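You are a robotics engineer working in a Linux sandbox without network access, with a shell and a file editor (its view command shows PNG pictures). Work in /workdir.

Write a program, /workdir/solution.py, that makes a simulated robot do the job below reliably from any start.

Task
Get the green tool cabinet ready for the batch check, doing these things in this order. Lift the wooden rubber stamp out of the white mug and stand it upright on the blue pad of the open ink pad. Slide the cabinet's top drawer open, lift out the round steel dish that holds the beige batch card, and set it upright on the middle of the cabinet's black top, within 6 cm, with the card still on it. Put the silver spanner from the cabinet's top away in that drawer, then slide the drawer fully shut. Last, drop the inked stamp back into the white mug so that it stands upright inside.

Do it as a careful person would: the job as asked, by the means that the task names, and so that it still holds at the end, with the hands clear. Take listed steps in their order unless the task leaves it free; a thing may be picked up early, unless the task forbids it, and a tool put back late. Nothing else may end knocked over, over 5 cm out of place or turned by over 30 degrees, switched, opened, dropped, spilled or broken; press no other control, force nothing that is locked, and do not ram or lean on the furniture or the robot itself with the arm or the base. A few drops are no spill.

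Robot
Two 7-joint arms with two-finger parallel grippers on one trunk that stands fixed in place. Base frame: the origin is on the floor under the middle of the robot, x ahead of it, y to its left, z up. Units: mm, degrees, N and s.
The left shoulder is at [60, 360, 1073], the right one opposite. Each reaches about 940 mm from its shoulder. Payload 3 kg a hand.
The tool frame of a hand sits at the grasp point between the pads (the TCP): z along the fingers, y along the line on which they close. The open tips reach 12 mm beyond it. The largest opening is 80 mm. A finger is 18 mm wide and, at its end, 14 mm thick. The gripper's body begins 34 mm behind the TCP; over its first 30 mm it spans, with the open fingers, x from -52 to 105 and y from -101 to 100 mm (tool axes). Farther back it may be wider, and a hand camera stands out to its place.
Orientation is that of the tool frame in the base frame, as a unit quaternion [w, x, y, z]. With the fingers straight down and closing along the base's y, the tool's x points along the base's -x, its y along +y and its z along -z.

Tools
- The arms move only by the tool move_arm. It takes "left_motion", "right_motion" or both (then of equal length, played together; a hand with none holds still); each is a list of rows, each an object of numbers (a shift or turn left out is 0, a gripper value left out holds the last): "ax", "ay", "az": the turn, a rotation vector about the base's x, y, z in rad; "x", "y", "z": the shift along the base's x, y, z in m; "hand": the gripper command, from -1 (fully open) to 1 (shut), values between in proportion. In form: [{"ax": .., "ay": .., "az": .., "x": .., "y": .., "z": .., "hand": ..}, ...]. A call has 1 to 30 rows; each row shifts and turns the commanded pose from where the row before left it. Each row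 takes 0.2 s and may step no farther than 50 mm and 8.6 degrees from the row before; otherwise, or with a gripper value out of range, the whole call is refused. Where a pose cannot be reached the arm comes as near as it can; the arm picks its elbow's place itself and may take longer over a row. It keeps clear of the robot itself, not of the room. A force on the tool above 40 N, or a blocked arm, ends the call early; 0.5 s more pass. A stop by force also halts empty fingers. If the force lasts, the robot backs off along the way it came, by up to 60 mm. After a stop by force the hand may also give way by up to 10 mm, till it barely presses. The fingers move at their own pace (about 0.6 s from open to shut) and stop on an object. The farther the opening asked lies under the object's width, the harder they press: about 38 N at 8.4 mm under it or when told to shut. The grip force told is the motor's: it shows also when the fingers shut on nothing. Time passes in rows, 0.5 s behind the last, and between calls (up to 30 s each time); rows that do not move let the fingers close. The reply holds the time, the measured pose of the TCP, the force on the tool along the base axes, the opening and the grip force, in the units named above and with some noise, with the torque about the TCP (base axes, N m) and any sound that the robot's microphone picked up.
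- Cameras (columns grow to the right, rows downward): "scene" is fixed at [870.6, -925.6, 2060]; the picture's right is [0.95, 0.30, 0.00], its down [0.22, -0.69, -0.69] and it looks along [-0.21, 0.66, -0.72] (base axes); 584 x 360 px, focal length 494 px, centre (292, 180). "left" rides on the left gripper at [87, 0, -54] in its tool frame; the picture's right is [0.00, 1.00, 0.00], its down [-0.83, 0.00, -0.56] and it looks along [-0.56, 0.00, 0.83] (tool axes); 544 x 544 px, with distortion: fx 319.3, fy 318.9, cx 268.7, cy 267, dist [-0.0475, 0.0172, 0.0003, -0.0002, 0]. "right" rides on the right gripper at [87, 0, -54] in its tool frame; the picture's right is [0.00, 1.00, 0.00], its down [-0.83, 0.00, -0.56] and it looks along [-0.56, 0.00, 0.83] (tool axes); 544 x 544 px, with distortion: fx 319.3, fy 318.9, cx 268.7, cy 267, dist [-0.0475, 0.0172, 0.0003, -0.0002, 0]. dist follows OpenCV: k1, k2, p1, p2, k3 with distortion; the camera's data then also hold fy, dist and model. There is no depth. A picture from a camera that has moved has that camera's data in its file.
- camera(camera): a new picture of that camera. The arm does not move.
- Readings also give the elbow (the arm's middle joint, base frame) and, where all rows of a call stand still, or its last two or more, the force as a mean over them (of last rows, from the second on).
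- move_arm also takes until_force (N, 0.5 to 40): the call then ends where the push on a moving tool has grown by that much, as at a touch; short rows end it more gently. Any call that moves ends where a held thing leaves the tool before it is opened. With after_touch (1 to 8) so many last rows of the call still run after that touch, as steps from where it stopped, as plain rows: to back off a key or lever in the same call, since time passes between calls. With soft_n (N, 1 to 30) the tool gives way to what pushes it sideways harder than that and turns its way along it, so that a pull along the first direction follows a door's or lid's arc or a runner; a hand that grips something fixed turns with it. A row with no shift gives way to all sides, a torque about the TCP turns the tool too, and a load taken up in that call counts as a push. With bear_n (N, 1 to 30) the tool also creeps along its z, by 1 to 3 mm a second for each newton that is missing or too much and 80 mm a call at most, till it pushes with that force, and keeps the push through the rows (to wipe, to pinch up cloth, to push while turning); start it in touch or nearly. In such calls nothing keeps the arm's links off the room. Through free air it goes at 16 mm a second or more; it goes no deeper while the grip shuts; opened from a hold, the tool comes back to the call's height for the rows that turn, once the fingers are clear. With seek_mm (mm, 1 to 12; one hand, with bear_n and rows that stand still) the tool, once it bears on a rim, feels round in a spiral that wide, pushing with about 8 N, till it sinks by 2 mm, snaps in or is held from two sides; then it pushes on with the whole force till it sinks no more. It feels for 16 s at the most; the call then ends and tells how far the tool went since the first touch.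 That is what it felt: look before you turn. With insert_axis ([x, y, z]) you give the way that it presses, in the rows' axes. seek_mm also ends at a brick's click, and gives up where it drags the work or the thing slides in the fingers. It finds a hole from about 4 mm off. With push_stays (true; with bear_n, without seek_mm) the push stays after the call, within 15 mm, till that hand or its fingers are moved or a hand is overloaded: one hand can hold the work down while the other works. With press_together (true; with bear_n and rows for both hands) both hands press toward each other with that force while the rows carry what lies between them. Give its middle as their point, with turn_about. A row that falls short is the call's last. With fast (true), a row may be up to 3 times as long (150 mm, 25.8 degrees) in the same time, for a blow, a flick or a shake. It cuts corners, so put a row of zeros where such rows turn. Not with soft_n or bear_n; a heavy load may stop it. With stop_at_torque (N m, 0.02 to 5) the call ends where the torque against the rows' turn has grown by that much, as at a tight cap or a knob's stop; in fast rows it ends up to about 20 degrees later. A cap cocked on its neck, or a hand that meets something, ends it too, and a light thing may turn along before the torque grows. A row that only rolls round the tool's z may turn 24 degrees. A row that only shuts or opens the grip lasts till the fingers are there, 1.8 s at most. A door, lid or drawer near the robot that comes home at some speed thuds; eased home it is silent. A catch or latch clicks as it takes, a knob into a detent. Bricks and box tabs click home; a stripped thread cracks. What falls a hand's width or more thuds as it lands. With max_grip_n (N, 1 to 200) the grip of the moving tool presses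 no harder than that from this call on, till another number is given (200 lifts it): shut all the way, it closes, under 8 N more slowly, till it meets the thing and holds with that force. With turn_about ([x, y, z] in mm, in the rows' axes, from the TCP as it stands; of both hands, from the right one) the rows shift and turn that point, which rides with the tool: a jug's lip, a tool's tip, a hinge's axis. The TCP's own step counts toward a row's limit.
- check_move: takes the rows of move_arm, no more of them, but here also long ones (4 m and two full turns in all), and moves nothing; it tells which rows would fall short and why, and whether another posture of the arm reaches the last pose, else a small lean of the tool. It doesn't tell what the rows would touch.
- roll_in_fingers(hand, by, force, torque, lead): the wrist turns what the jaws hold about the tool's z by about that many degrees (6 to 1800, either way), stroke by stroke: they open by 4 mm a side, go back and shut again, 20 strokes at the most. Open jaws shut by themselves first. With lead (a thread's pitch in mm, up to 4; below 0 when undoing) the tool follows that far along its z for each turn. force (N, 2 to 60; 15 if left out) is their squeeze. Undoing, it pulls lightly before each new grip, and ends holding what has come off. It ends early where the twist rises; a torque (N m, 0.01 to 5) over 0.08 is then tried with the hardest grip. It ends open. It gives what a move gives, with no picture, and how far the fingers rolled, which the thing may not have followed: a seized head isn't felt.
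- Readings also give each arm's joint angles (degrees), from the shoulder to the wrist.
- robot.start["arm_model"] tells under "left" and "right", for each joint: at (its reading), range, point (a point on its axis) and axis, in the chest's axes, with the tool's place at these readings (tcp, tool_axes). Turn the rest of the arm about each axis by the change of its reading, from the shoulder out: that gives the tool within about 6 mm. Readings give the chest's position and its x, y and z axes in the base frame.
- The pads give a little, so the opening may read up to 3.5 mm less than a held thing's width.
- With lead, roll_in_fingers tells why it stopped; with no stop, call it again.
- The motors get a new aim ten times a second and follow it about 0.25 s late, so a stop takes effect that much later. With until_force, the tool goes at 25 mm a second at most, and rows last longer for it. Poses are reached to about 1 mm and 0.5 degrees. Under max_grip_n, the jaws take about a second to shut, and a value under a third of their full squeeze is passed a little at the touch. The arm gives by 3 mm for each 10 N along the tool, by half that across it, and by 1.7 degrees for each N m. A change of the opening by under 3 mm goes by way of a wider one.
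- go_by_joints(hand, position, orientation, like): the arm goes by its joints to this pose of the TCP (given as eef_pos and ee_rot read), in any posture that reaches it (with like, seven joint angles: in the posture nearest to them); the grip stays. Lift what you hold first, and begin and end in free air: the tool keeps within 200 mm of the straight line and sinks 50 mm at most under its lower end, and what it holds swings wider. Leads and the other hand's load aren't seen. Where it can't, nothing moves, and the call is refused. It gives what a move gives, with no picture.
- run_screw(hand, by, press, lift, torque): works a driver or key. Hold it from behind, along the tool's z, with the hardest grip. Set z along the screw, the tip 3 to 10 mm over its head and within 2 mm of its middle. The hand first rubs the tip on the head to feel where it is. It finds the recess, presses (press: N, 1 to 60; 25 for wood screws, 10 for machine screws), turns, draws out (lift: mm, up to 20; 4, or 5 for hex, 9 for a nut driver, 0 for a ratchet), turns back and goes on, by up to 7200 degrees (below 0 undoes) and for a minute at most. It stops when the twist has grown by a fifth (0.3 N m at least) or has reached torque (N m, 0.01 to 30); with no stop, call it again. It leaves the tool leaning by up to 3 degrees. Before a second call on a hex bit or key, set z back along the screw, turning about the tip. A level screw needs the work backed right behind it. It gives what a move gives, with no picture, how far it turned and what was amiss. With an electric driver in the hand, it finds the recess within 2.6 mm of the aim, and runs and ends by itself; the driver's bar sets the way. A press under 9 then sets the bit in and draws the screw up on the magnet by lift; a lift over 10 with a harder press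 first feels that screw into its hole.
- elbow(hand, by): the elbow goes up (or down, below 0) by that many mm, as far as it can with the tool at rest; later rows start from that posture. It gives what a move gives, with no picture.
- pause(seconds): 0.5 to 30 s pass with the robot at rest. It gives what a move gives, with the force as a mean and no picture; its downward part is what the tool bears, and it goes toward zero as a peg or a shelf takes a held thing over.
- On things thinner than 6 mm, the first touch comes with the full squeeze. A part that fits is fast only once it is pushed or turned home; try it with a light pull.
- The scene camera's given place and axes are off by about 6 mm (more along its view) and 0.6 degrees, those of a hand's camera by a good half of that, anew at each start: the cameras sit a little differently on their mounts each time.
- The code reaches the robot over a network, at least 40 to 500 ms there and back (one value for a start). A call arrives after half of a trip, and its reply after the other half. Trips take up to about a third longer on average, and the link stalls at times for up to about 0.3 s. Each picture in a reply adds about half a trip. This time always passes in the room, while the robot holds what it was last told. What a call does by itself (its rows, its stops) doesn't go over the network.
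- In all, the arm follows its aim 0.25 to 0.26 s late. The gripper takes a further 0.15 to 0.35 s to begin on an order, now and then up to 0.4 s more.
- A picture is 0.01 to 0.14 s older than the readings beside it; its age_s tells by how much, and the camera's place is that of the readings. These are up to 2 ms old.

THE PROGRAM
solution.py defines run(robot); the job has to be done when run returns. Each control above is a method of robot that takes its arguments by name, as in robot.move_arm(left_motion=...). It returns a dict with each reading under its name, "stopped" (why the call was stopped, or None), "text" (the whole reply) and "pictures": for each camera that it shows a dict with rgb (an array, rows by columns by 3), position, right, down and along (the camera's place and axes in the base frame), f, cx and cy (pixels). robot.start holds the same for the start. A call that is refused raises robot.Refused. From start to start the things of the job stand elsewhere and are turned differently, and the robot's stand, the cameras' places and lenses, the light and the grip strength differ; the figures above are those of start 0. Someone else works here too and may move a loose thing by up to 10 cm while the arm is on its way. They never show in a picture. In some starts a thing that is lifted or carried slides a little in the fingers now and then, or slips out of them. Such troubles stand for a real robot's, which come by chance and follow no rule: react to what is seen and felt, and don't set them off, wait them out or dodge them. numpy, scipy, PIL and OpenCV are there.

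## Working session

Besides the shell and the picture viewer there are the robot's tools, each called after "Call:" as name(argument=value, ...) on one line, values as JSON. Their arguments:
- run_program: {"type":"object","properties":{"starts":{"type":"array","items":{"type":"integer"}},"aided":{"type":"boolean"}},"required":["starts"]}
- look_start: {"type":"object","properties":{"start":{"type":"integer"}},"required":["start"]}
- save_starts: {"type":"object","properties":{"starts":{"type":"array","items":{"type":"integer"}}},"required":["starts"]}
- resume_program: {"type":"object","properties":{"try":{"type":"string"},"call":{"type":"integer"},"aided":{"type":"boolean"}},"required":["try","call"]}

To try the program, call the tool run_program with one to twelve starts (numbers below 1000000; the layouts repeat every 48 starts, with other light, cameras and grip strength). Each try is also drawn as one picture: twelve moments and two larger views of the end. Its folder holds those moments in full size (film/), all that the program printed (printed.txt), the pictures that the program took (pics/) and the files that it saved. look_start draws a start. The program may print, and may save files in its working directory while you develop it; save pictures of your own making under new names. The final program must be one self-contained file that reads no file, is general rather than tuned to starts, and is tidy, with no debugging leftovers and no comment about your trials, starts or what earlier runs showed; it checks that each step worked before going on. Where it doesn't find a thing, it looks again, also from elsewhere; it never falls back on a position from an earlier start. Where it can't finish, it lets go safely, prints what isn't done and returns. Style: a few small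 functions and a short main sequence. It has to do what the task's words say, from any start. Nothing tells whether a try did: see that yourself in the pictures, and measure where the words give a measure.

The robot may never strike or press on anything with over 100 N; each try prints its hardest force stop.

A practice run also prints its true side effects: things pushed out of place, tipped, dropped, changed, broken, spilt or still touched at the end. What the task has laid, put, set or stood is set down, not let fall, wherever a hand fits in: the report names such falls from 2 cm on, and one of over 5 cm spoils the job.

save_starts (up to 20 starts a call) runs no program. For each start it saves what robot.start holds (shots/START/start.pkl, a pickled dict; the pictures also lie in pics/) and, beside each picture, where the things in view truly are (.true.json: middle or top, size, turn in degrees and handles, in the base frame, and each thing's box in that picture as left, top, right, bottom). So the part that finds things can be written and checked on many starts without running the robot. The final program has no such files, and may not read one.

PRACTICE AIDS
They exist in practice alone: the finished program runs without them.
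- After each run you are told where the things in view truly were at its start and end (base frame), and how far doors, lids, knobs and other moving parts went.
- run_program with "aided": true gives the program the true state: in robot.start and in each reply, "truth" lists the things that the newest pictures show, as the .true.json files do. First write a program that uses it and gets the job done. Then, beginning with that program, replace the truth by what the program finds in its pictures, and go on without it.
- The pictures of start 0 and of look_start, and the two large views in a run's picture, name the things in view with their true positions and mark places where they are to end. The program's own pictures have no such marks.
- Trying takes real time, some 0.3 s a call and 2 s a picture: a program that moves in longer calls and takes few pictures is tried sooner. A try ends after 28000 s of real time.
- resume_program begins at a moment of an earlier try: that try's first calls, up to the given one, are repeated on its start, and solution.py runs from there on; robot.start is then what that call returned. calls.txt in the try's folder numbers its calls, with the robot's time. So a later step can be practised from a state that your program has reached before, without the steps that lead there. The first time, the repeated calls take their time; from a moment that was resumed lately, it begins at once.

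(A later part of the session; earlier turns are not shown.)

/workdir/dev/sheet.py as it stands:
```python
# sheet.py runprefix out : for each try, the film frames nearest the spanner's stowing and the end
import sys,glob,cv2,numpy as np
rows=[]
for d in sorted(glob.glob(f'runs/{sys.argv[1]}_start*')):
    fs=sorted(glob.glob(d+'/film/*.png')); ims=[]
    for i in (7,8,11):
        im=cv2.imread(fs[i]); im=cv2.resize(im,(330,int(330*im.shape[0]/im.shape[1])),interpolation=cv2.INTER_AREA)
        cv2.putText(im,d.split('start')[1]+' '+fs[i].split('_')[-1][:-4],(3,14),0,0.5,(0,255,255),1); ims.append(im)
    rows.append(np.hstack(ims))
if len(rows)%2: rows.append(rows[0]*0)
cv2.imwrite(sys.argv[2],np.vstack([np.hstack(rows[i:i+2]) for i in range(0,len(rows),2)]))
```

View /tmp/s.png

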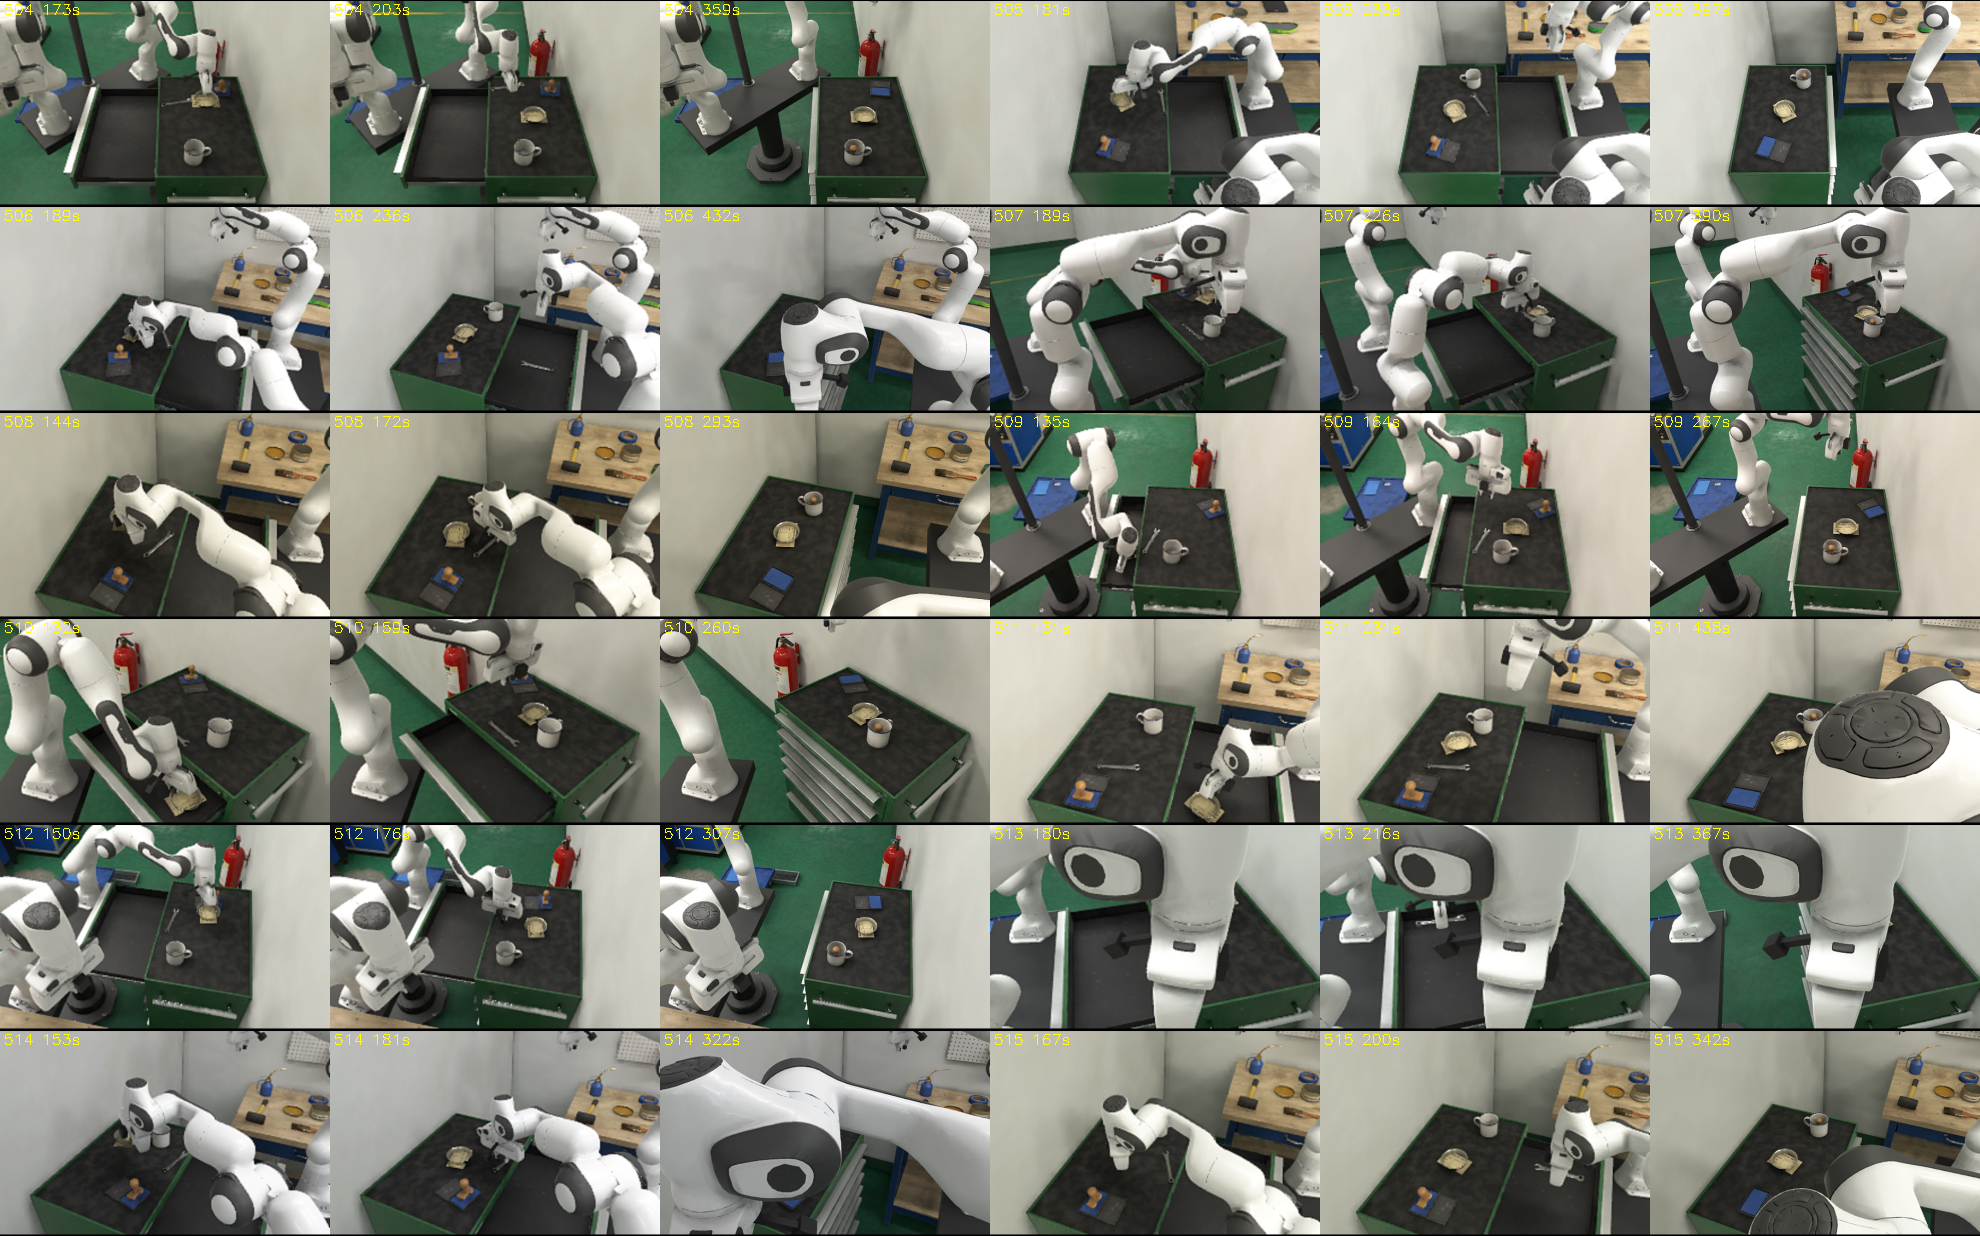

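Call:
run_program(starts=[516,517,518,519,520,521,522,523,524,525,526,527], aided=false)

```text
start 516: the program ran to its end; ended at 274 s after 135 calls; force stops 0; side effects: none; picture: runs/044_start516/film.png
truly, at the start (base frame, mm): rubber stamp middle [800.0, -221.0, 1003.0], turned 0.0 degrees; ink pad top [837.0, 35.0, 974.0], turned -44.0 degrees; top tool cabinet drawer middle [769.0, -100.0, 872.0], slid to 0.0 (shut 0.0, open 375.0); tool cabinet top top [868.0, -100.0, 960.0], turned -90.0 degrees; spanner middle [694.0, -119.0, 964.0], turned 96.0 degrees; enamel mug middle [815.0, -221.0, 1000.0], turned 0.0 degrees
truly, at the end (base frame, mm): rubber stamp middle [796.0, -219.0, 1003.0], turned -77.0 degrees; ink pad top [837.0, 35.0, 974.0], turned -44.0 degrees; top tool cabinet drawer middle [769.0, -100.0, 872.0], slid to -0.0 (shut 0.0, open 375.0); steel parts dish middle [868.0, -96.0, 977.0], turned 40.0 degrees; tool cabinet top top [868.0, -100.0, 960.0], turned -90.0 degrees; spanner middle [831.0, -100.0, 856.0], turned 1.0 degrees; enamel mug middle [813.0, -218.0, 1000.0], turned -1.0 degrees
truly, parts that move: top tool cabinet drawer slides from 0 (shut) to 375 (open) mm: 0 at the start, 0 to 363.8 on the way, -0 at the end; second tool cabinet drawer slides from 0 (shut) to 375 (open) mm: 0 at the start, 0 to 0 on the way, 0 at the end; third tool cabinet drawer slides from 0 (shut) to 375 (open) mm: 0 at the start, 0 to 0 on the way, 0 at the end; fourth tool cabinet drawer slides from 0 (shut) to 375 (open) mm: 0 at the start, 0 to 0 on the way, 0 at the end

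start 517: the program ran to its end; ended at 503 s after 231 calls; force stops 0; side effects: none; picture: runs/044_start517/film.png
truly, at the start (base frame, mm): rubber stamp middle [719.0, -350.0, 1003.0], turned 0.0 degrees; ink pad top [838.0, 129.0, 974.0], turned 175.0 degrees; top tool cabinet drawer middle [719.0, -150.0, 872.0], slid to 0.0 (shut 0.0, open 375.0); tool cabinet top top [818.0, -150.0, 960.0], turned -90.0 degrees; spanner middle [714.0, -249.0, 964.0], turned -177.0 degrees; enamel mug middle [734.0, -350.0, 1000.0], turned 0.0 degrees
truly, at the end (base frame, mm): rubber stamp middle [720.0, -350.0, 1003.0], turned -3.0 degrees; ink pad top [839.0, 129.0, 974.0], turned 175.0 degrees; top tool cabinet drawer middle [719.0, -150.0, 872.0], slid to -0.0 (shut 0.0, open 375.0); steel parts dish middle [813.0, -149.0, 977.0], turned 121.0 degrees; tool cabinet top top [818.0, -150.0, 960.0], turned -90.0 degrees; enamel mug middle [734.0, -350.0, 1000.0], turned 0.0 degrees
truly, parts that move: top tool cabinet drawer slides from 0 (shut) to 375 (open) mm: 0 at the start, 0 to 367 on the way, -0 at the end; second tool cabinet drawer slides from 0 (shut) to 375 (open) mm: 0 at the start, 0 to 0 on the way, 0 at the end; third tool cabinet drawer slides from 0 (shut) to 375 (open) mm: 0 at the start, 0 to 0 on the way, 0 at the end; fourth tool cabinet drawer slides from 0 (shut) to 375 (open) mm: 0 at the start, 0 to 0 on the way, 0 at the end

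start 518: the program ran to its end; ended at 426 s after 180 calls; force stops 0; side effects: none; picture: runs/044_start518/film.png
truly, at the start (base frame, mm): rubber stamp middle [750.0, -204.0, 1003.0], turned 0.0 degrees; ink pad top [785.0, 169.0, 974.0], turned -132.0 degrees; top tool cabinet drawer middle [719.0, -50.0, 872.0], slid to 0.0 (shut 0.0, open 375.0); tool cabinet top top [818.0, -50.0, 960.0], turned -90.0 degrees; spanner middle [627.0, -8.0, 964.0], turned -100.0 degrees; enamel mug middle [765.0, -204.0, 1000.0], turned 0.0 degrees; ink pad middle [812.0, 145.0, 968.0], turned -132.0 degrees
truly, at the end (base frame, mm): rubber stamp middle [751.0, -203.0, 1003.0], turned -1.0 degrees; ink pad top [785.0, 169.0, 974.0], turned -132.0 degrees; top tool cabinet drawer middle [719.0, -50.0, 872.0], slid to -0.0 (shut 0.0, open 375.0); steel parts dish middle [820.0, -48.0, 977.0], turned 40.0 degrees; tool cabinet top top [818.0, -50.0, 960.0], turned -90.0 degrees; enamel mug middle [765.0, -204.0, 1000.0], turned 0.0 degrees
truly, parts that move: top tool cabinet drawer slides from 0 (shut) to 375 (open) mm: 0 at the start, 0 to 363.5 on the way, -0 at the end; second tool cabinet drawer slides from 0 (shut) to 375 (open) mm: 0 at the start, 0 to 0 on the way, 0 at the end; third tool cabinet drawer slides from 0 (shut) to 375 (open) mm: 0 at the start, 0 to 0 on the way, 0 at the end; fourth tool cabinet drawer slides from 0 (shut) to 375 (open) mm: 0 at the start, 0 to 0 on the way, 0 at the end

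start 519: the program ran to its end; ended at 328 s after 136 calls; force stops 0; side effects: none; picture: runs/044_start519/film.png
truly, at the start (base frame, mm): rubber stamp middle [800.0, -250.0, 1003.0], turned 0.0 degrees; ink pad top [740.0, 94.0, 974.0], turned 21.0 degrees; top tool cabinet drawer middle [769.0, -100.0, 872.0], slid to 0.0 (shut 0.0, open 375.0); tool cabinet top top [868.0, -100.0, 960.0], turned -90.0 degrees; spanner middle [753.0, -77.0, 964.0], turned -73.0 degrees; enamel mug middle [815.0, -250.0, 1000.0], turned 0.0 degrees; ink pad middle [727.0, 128.0, 968.0], turned 21.0 degrees
truly, at the end (base frame, mm): rubber stamp middle [800.0, -253.0, 1003.0], turned 0.0 degrees; ink pad top [740.0, 94.0, 974.0], turned 21.0 degrees; top tool cabinet drawer middle [769.0, -100.0, 872.0], slid to -0.0 (shut 0.0, open 375.0); steel parts dish middle [868.0, -101.0, 977.0], turned 38.0 degrees; tool cabinet top top [868.0, -100.0, 960.0], turned -90.0 degrees; spanner middle [830.0, -98.0, 856.0], turned 1.0 degrees; enamel mug middle [816.0, -251.0, 1000.0], turned 0.0 degrees
truly, parts that move: top tool cabinet drawer slides from 0 (shut) to 375 (open) mm: 0 at the start, 0 to 362.5 on the way, -0 at the end; second tool cabinet drawer slides from 0 (shut) to 375 (open) mm: 0 at the start, 0 to 0 on the way, 0 at the end; third tool cabinet drawer slides from 0 (shut) to 375 (open) mm: 0 at the start, 0 to 0 on the way, 0 at the end; fourth tool cabinet drawer slides from 0 (shut) to 375 (open) mm: 0 at the start, 0 to 0 on the way, 0 at the end

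start 520: the program ran to its end; ended at 326 s after 160 calls; force stops 0; side effects: none; picture: runs/044_start520/film.png
truly, at the start (base frame, mm): rubber stamp middle [955.0, -177.0, 1003.0], turned 45.0 degrees; ink pad top [876.0, 142.0, 974.0], turned 49.0 degrees; top tool cabinet drawer middle [756.0, -92.0, 872.0], slid to 0.0 (shut 0.0, open 375.0); tool cabinet top top [826.0, -23.0, 960.0], turned -45.0 degrees; spanner middle [600.0, 16.0, 964.0], turned 21.0 degrees; enamel mug middle [965.0, -166.0, 1000.0], turned 45.0 degrees
truly, at the end (base frame, mm): rubber stamp middle [954.0, -177.0, 1003.0], turned -31.0 degrees; ink pad top [875.0, 141.0, 974.0], turned 49.0 degrees; top tool cabinet drawer middle [756.0, -92.0, 872.0], slid to -0.0 (shut 0.0, open 375.0); steel parts dish middle [823.0, -22.0, 977.0], turned 56.0 degrees; enamel mug middle [964.0, -166.0, 1000.0], turned 45.0 degrees
truly, parts that move: top tool cabinet drawer slides from 0 (shut) to 375 (open) mm: 0 at the start, 0 to 361.8 on the way, -0 at the end; second tool cabinet drawer slides from 0 (shut) to 375 (open) mm: 0 at the start, 0 to 0 on the way, 0 at the end; third tool cabinet drawer slides from 0 (shut) to 375 (open) mm: 0 at the start, 0 to 0 on the way, 0 at the end; fourth tool cabinet drawer slides from 0 (shut) to 375 (open) mm: 0 at the start, 0 to 0 on the way, 0 at the end

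start 521: the program ran to its end; ended at 174 s after 80 calls; force stops 0; side effects: none; picture: runs/044_start521/film.png
truly, at the start (base frame, mm): rubber stamp middle [718.0, 293.0, 1003.0], turned 45.0 degrees; ink pad top [621.0, 671.0, 974.0], turned 69.0 degrees; top tool cabinet drawer middle [579.0, 438.0, 872.0], slid to 0.0 (shut 0.0, open 375.0); tool cabinet top top [649.0, 508.0, 960.0], turned -45.0 degrees; spanner middle [575.0, 394.0, 964.0], turned 128.0 degrees; enamel mug middle [728.0, 304.0, 1000.0], turned 45.0 degrees; ink pad middle [587.0, 684.0, 968.0], turned 69.0 degrees
truly, at the end (base frame, mm): rubber stamp middle [619.0, 669.0, 1013.0], turned 68.0 degrees; ink pad top [621.0, 671.0, 974.0], turned 69.0 degrees; top tool cabinet drawer middle [459.0, 318.0, 872.0], slid to 169.6 (shut 0.0, open 375.0); tool cabinet top top [649.0, 508.0, 960.0], turned -45.0 degrees; spanner middle [575.0, 394.0, 964.0], turned 128.0 degrees; enamel mug middle [728.0, 304.0, 1000.0], turned 45.0 degrees; ink pad middle [587.0, 684.0, 968.0], turned 69.0 degrees
truly, parts that move: top tool cabinet drawer slides from 0 (shut) to 375 (open) mm: 0 at the start, 0 to 169.6 on the way, 169.6 at the end; second tool cabinet drawer slides from 0 (shut) to 375 (open) mm: 0 at the start, 0 to 0 on the way, 0 at the end; third tool cabinet drawer slides from 0 (shut) to 375 (open) mm: 0 at the start, 0 to 0 on the way, 0 at the end; fourth tool cabinet drawer slides from 0 (shut) to 375 (open) mm: 0 at the start, 0 to 0 on the way, 0 at the end
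Stopped: I can't find the dish. Not done: set the dish on the middle of the top; put the spanner in the drawer; shut the drawer; put the stamp back in the mug

start 522: the program ran to its end; ended at 412 s after 177 calls; force stops 0; side effects: none; picture: runs/044_start522/film.png
truly, at the start (base frame, mm): rubber stamp middle [750.0, -264.0, 1003.0], turned 0.0 degrees; ink pad top [939.0, 101.0, 974.0], turned 120.0 degrees; top tool cabinet drawer middle [719.0, -100.0, 872.0], slid to 0.0 (shut 0.0, open 375.0); tool cabinet top top [818.0, -100.0, 960.0], turned -90.0 degrees; spanner middle [712.0, -68.0, 964.0], turned 102.0 degrees; enamel mug middle [765.0, -264.0, 1000.0], turned 0.0 degrees
truly, at the end (base frame, mm): rubber stamp middle [749.0, -266.0, 1003.0], turned 1.0 degrees; ink pad top [939.0, 102.0, 974.0], turned 120.0 degrees; top tool cabinet drawer middle [719.0, -100.0, 872.0], slid to -0.0 (shut 0.0, open 375.0); steel parts dish middle [818.0, -95.0, 977.0], turned -157.0 degrees; tool cabinet top top [818.0, -100.0, 960.0], turned -90.0 degrees; enamel mug middle [765.0, -265.0, 1000.0], turned 0.0 degrees
truly, parts that move: top tool cabinet drawer slides from 0 (shut) to 375 (open) mm: 0 at the start, 0 to 364.2 on the way, -0 at the end; second tool cabinet drawer slides from 0 (shut) to 375 (open) mm: 0 at the start, 0 to 0 on the way, 0 at the end; third tool cabinet drawer slides from 0 (shut) to 375 (open) mm: 0 at the start, 0 to 0 on the way, 0 at the end

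start 523: the program ran to its end; ended at 253 s after 119 calls; force stops 0; side effects: none; picture: runs/044_start523/film.png
truly, at the start (base frame, mm): rubber stamp middle [699.0, -300.0, 1003.0], turned 0.0 degrees; ink pad top [776.0, 39.0, 974.0], turned 1.0 degrees; top tool cabinet drawer middle [719.0, -100.0, 872.0], slid to 0.0 (shut 0.0, open 375.0); tool cabinet top top [818.0, -100.0, 960.0], turned -90.0 degrees; spanner middle [653.0, -100.0, 964.0], turned 81.0 degrees; enamel mug middle [714.0, -300.0, 1000.0], turned 0.0 degrees
truly, at the end (base frame, mm): rubber stamp middle [701.0, -304.0, 1003.0], turned 0.0 degrees; ink pad top [776.0, 39.0, 974.0], turned 1.0 degrees; top tool cabinet drawer middle [719.0, -100.0, 872.0], slid to -0.0 (shut 0.0, open 375.0); steel parts dish middle [814.0, -104.0, 977.0], turned -120.0 degrees; tool cabinet top top [818.0, -100.0, 960.0], turned -90.0 degrees; spanner middle [779.0, -105.0, 856.0], turned 91.0 degrees; enamel mug middle [714.0, -302.0, 1000.0], turned 1.0 degrees
truly, parts that move: top tool cabinet drawer slides from 0 (shut) to 375 (open) mm: 0 at the start, 0 to 364.2 on the way, -0 at the end; second tool cabinet drawer slides from 0 (shut) to 375 (open) mm: 0 at the start, 0 to 0 on the way, 0 at the end; third tool cabinet drawer slides from 0 (shut) to 375 (open) mm: 0 at the start, 0 to 0 on the way, 0 at the end; fourth tool cabinet drawer slides from 0 (shut) to 375 (open) mm: 0 at the start, 0 to 0 on the way, 0 at the end

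start 524: the program ran to its end; ended at 389 s after 165 calls; force stops 0; side effects: none; picture: runs/044_start524/film.png
truly, at the start (base frame, mm): rubber stamp middle [800.0, -151.0, 1003.0], turned 0.0 degrees; ink pad top [728.0, 230.0, 974.0], turned -76.0 degrees; top tool cabinet drawer middle [769.0, 0.0, 872.0], slid to 0.0 (shut 0.0, open 375.0); tool cabinet top top [868.0, 0.0, 960.0], turned -90.0 degrees; spanner middle [708.0, -48.0, 964.0], turned -77.0 degrees; enamel mug middle [815.0, -151.0, 1000.0], turned 0.0 degrees
truly, at the end (base frame, mm): rubber stamp middle [796.0, -147.0, 1003.0], turned 164.0 degrees; ink pad top [728.0, 230.0, 974.0], turned -76.0 degrees; top tool cabinet drawer middle [769.0, 0.0, 872.0], slid to -0.0 (shut 0.0, open 375.0); steel parts dish middle [870.0, 0.0, 977.0], turned -15.0 degrees; tool cabinet top top [868.0, 0.0, 960.0], turned -90.0 degrees; enamel mug middle [811.0, -148.0, 1000.0], turned 0.0 degrees; rubber mallet middle [420.0, -778.0, 929.0], turned 85.0 degrees
truly, parts that move: top tool cabinet drawer slides from 0 (shut) to 375 (open) mm: 0 at the start, 0 to 361.6 on the way, -0 at the end; second tool cabinet drawer slides from 0 (shut) to 375 (open) mm: 0 at the start, 0 to 0 on the way, 0 at the end; third tool cabinet drawer slides from 0 (shut) to 375 (open) mm: 0 at the start, 0 to 0 on the way, 0 at the end; fourth tool cabinet drawer slides from 0 (shut) to 375 (open) mm: 0 at the start, 0 to 0 on the way, 0 at the end

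start 525: the program ran to its end; ended at 335 s after 165 calls; force stops 0; side effects: none; picture: runs/044_start525/film.png
truly, at the start (base frame, mm): rubber stamp middle [750.0, -251.0, 1003.0], turned 0.0 degrees; ink pad top [798.0, 188.0, 974.0], turned 171.0 degrees; top tool cabinet drawer middle [719.0, -100.0, 872.0], slid to 0.0 (shut 0.0, open 375.0); tool cabinet top top [818.0, -100.0, 960.0], turned -90.0 degrees; spanner middle [674.0, -44.0, 964.0], turned 50.0 degrees; enamel mug middle [765.0, -251.0, 1000.0], turned 0.0 degrees; ink pad middle [792.0, 153.0, 968.0], turned 171.0 degrees
truly, at the end (base frame, mm): rubber stamp middle [748.0, -250.0, 1003.0], turned -1.0 degrees; ink pad top [798.0, 188.0, 974.0], turned 171.0 degrees; top tool cabinet drawer middle [719.0, -100.0, 872.0], slid to -0.0 (shut 0.0, open 375.0); steel parts dish middle [817.0, -98.0, 977.0], turned 178.0 degrees; tool cabinet top top [818.0, -100.0, 960.0], turned -90.0 degrees; enamel mug middle [765.0, -251.0, 1000.0], turned 0.0 degrees
truly, parts that move: top tool cabinet drawer slides from 0 (shut) to 375 (open) mm: 0 at the start, 0 to 365.8 on the way, -0 at the end; second tool cabinet drawer slides from 0 (shut) to 375 (open) mm: 0 at the start, 0 to 0 on the way, 0 at the end; third tool cabinet drawer slides from 0 (shut) to 375 (open) mm: 0 at the start, 0 to 0 on the way, 0 at the end; fourth tool cabinet drawer slides from 0 (shut) to 375 (open) mm: 0 at the start, 0 to 0 on the way, 0 at the end

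start 526: the program ran to its end; ended at 381 s after 164 calls; force stops 0; side effects: none; picture: runs/044_start526/film.png
truly, at the start (base frame, mm): rubber stamp middle [750.0, -191.0, 1003.0], turned 0.0 degrees; ink pad top [883.0, 212.0, 974.0], turned 97.0 degrees; top tool cabinet drawer middle [719.0, -50.0, 872.0], slid to 0.0 (shut 0.0, open 375.0); tool cabinet top top [818.0, -50.0, 960.0], turned -90.0 degrees; spanner middle [713.0, 65.0, 964.0], turned 16.0 degrees; enamel mug middle [765.0, -191.0, 1000.0], turned 0.0 degrees
truly, at the end (base frame, mm): rubber stamp middle [753.0, -192.0, 1003.0], turned 2.0 degrees; ink pad top [883.0, 212.0, 974.0], turned 97.0 degrees; top tool cabinet drawer middle [719.0, -50.0, 872.0], slid to -0.0 (shut 0.0, open 375.0); steel parts dish middle [818.0, -47.0, 977.0], turned -116.0 degrees; tool cabinet top top [818.0, -50.0, 960.0], turned -90.0 degrees; enamel mug middle [765.0, -191.0, 1000.0], turned 0.0 degrees
truly, parts that move: top tool cabinet drawer slides from 0 (shut) to 375 (open) mm: 0 at the start, 0 to 363.3 on the way, -0 at the end; second tool cabinet drawer slides from 0 (shut) to 375 (open) mm: 0 at the start, 0 to 0 on the way, 0 at the end; third tool cabinet drawer slides from 0 (shut) to 375 (open) mm: 0 at the start, 0 to 0 on the way, 0 at the end; fourth tool cabinet drawer slides from 0 (shut) to 375 (open) mm: 0 at the start, 0 to 0 on the way, 0 at the end

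start 527: the program ran to its end; ended at 297 s after 137 calls; force stops 0; side effects: none; picture: runs/044_start527/film.png
truly, at the start (base frame, mm): rubber stamp middle [733.0, 450.0, 1003.0], turned 45.0 degrees; ink pad top [454.0, 728.0, 974.0], turned -113.0 degrees; top tool cabinet drawer middle [544.0, 544.0, 872.0], slid to 0.0 (shut 0.0, open 375.0); tool cabinet top top [614.0, 614.0, 960.0], turned -45.0 degrees; spanner middle [557.0, 456.0, 964.0], turned -2.0 degrees; enamel mug middle [743.0, 460.0, 1000.0], turned 45.0 degrees; ink pad middle [487.0, 714.0, 968.0], turned -113.0 degrees
truly, at the end (base frame, mm): rubber stamp middle [732.0, 449.0, 1003.0], turned 44.0 degrees; ink pad top [454.0, 727.0, 974.0], turned -113.0 degrees; top tool cabinet drawer middle [544.0, 544.0, 872.0], slid to -0.0 (shut 0.0, open 375.0); steel parts dish middle [617.0, 614.0, 977.0], turned 147.0 degrees; tool cabinet top top [614.0, 614.0, 960.0], turned -45.0 degrees; enamel mug middle [743.0, 460.0, 1000.0], turned 45.0 degrees; batch card middle [617.0, 614.0, 974.0], turned 147.0 degrees; ink pad middle [487.0, 713.0, 968.0], turned -113.0 degrees; green sole unit middle [423.0, -635.0, 921.0], turned 135.0 degrees
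truly, parts that move: top tool cabinet drawer slides from 0 (shut) to 375 (open) mm: 0 at the start, 0 to 216.1 on the way, -0 at the end; second tool cabinet drawer slides from 0 (shut) to 375 (open) mm: 0 at the start, 0 to 0 on the way, 0 at the end; third tool cabinet drawer slides from 0 (shut) to 375 (open) mm: 0 at the start, 0 to 0 on the way, 0 at the end; fourth tool cabinet drawer slides from 0 (shut) to 375 (open) mm: 0 at the start, 0 to 0 on the way, 0 at the end
```

```bash
cd /workdir && cmp solution.py dev/pure_v3.py && echo same && wc -l solution.py && python dev/sheet.py 044 /tmp/s044.png
```

```text
same
1284 solution.py
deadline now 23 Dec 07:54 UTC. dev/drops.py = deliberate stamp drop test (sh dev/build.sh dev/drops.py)
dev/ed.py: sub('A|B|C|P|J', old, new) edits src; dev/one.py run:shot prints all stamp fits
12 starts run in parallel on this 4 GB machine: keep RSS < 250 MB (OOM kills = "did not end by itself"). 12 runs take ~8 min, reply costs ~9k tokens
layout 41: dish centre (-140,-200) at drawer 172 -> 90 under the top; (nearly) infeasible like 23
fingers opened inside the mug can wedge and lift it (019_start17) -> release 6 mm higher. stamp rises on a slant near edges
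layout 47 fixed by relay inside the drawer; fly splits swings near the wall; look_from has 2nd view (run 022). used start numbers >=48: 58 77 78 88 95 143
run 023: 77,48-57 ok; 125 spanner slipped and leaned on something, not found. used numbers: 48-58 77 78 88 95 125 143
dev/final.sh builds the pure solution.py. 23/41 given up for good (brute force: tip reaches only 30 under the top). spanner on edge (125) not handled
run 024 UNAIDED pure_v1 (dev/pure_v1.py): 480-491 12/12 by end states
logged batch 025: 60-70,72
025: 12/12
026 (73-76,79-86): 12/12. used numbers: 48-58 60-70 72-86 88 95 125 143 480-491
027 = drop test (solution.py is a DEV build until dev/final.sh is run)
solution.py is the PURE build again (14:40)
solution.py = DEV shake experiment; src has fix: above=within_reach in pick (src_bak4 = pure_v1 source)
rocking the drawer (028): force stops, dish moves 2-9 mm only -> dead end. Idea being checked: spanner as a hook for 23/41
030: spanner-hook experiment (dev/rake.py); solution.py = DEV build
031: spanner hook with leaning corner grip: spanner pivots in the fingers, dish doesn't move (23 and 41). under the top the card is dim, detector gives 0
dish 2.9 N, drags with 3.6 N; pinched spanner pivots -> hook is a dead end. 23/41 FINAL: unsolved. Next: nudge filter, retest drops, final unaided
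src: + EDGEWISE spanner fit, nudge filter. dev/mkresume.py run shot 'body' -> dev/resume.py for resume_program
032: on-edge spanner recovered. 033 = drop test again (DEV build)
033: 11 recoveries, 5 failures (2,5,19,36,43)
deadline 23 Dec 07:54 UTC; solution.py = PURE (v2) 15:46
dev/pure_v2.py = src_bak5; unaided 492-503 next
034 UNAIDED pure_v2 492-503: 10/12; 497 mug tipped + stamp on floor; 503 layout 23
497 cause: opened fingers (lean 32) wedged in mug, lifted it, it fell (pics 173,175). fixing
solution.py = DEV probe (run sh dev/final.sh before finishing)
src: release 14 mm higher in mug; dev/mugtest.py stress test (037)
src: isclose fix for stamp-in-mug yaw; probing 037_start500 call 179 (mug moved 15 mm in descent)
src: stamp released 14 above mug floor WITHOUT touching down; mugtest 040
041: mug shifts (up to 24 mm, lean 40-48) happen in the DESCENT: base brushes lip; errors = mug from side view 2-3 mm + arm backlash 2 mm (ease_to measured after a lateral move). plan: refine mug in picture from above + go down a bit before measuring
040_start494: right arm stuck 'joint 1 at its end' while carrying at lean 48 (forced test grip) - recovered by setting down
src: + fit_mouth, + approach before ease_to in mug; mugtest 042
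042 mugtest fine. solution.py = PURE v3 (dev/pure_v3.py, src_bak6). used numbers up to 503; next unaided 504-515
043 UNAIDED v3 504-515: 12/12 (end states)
```

View /tmp/s044.png

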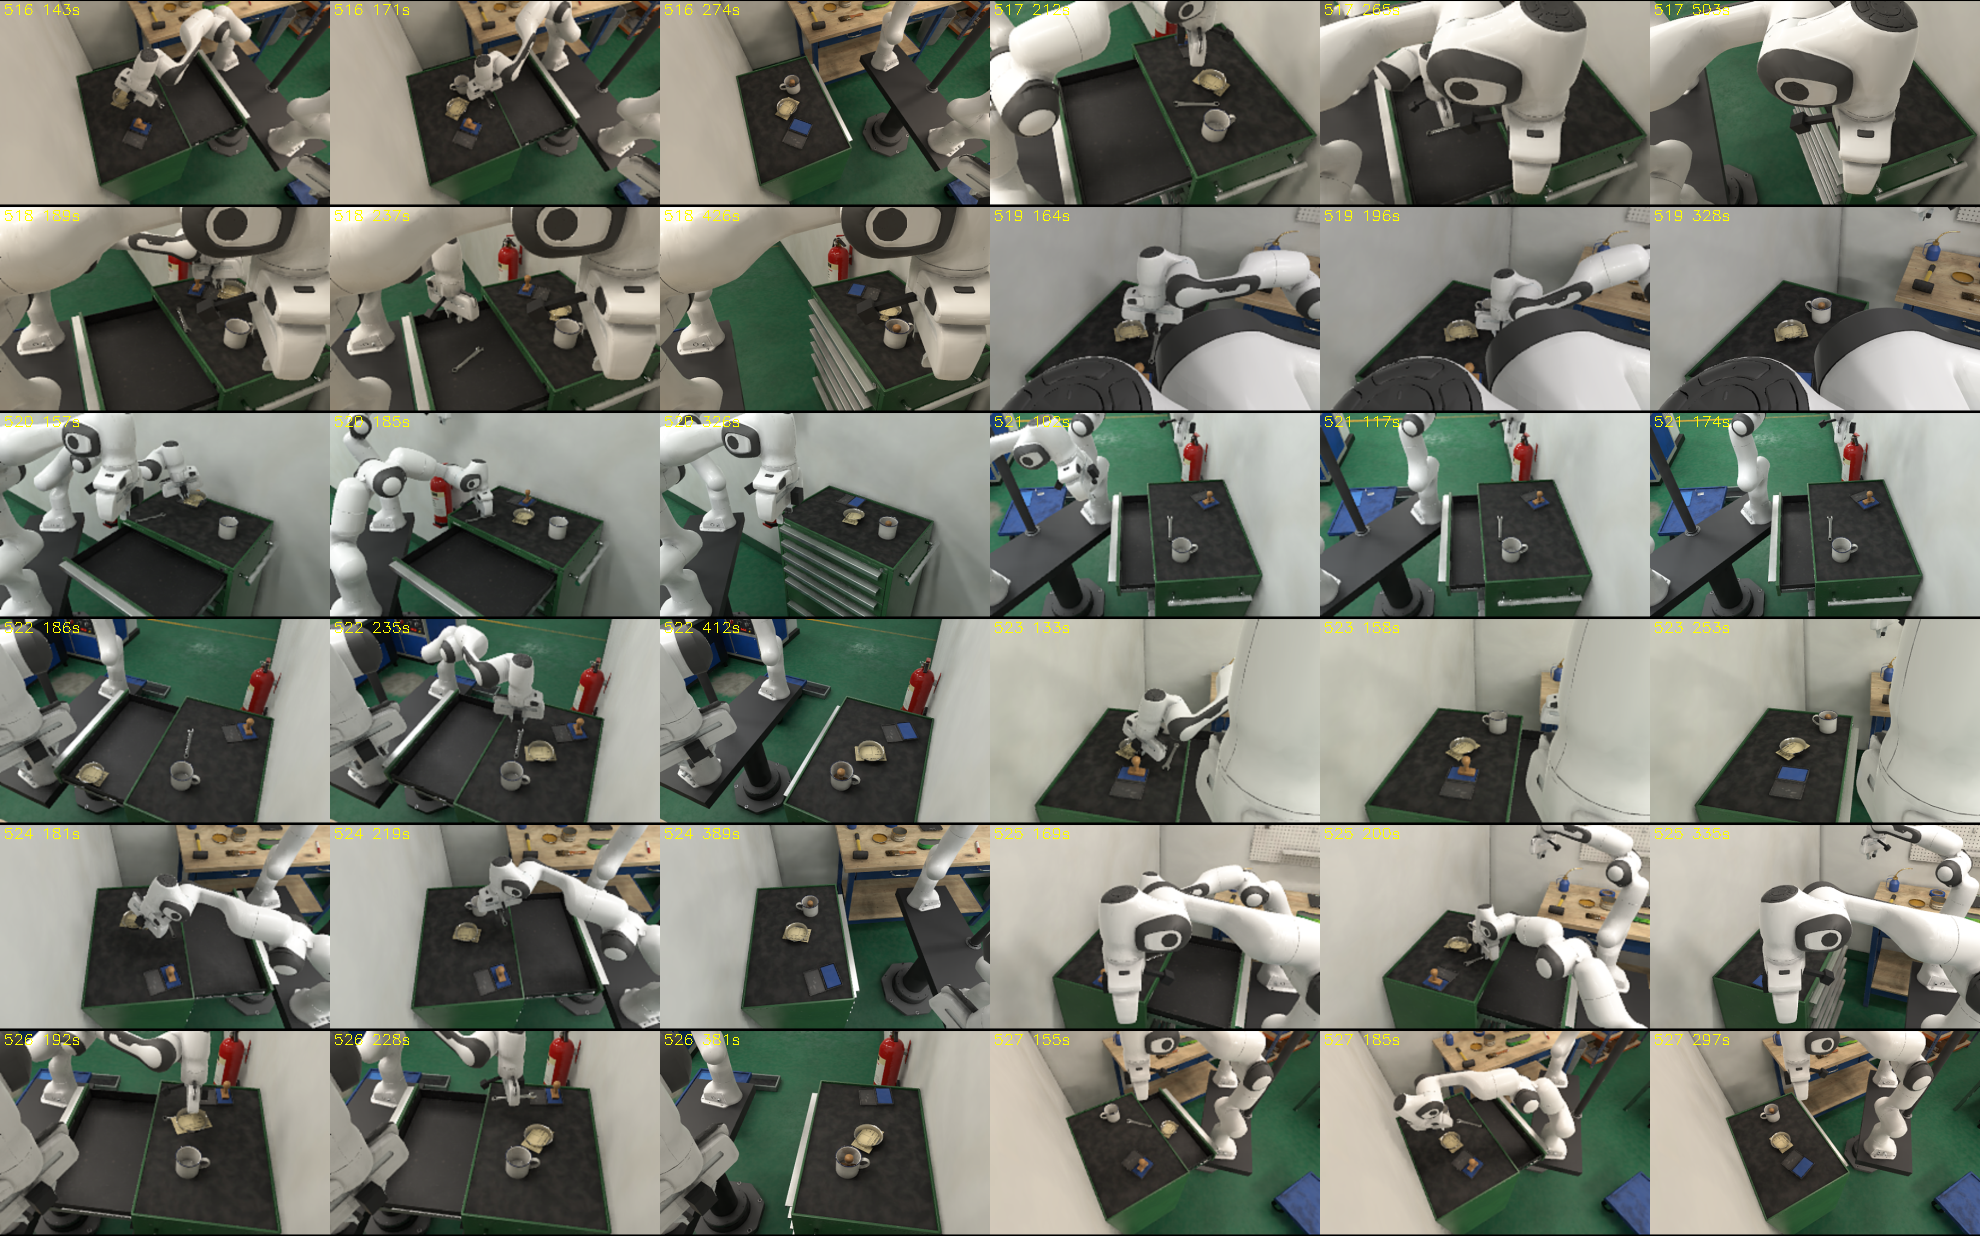

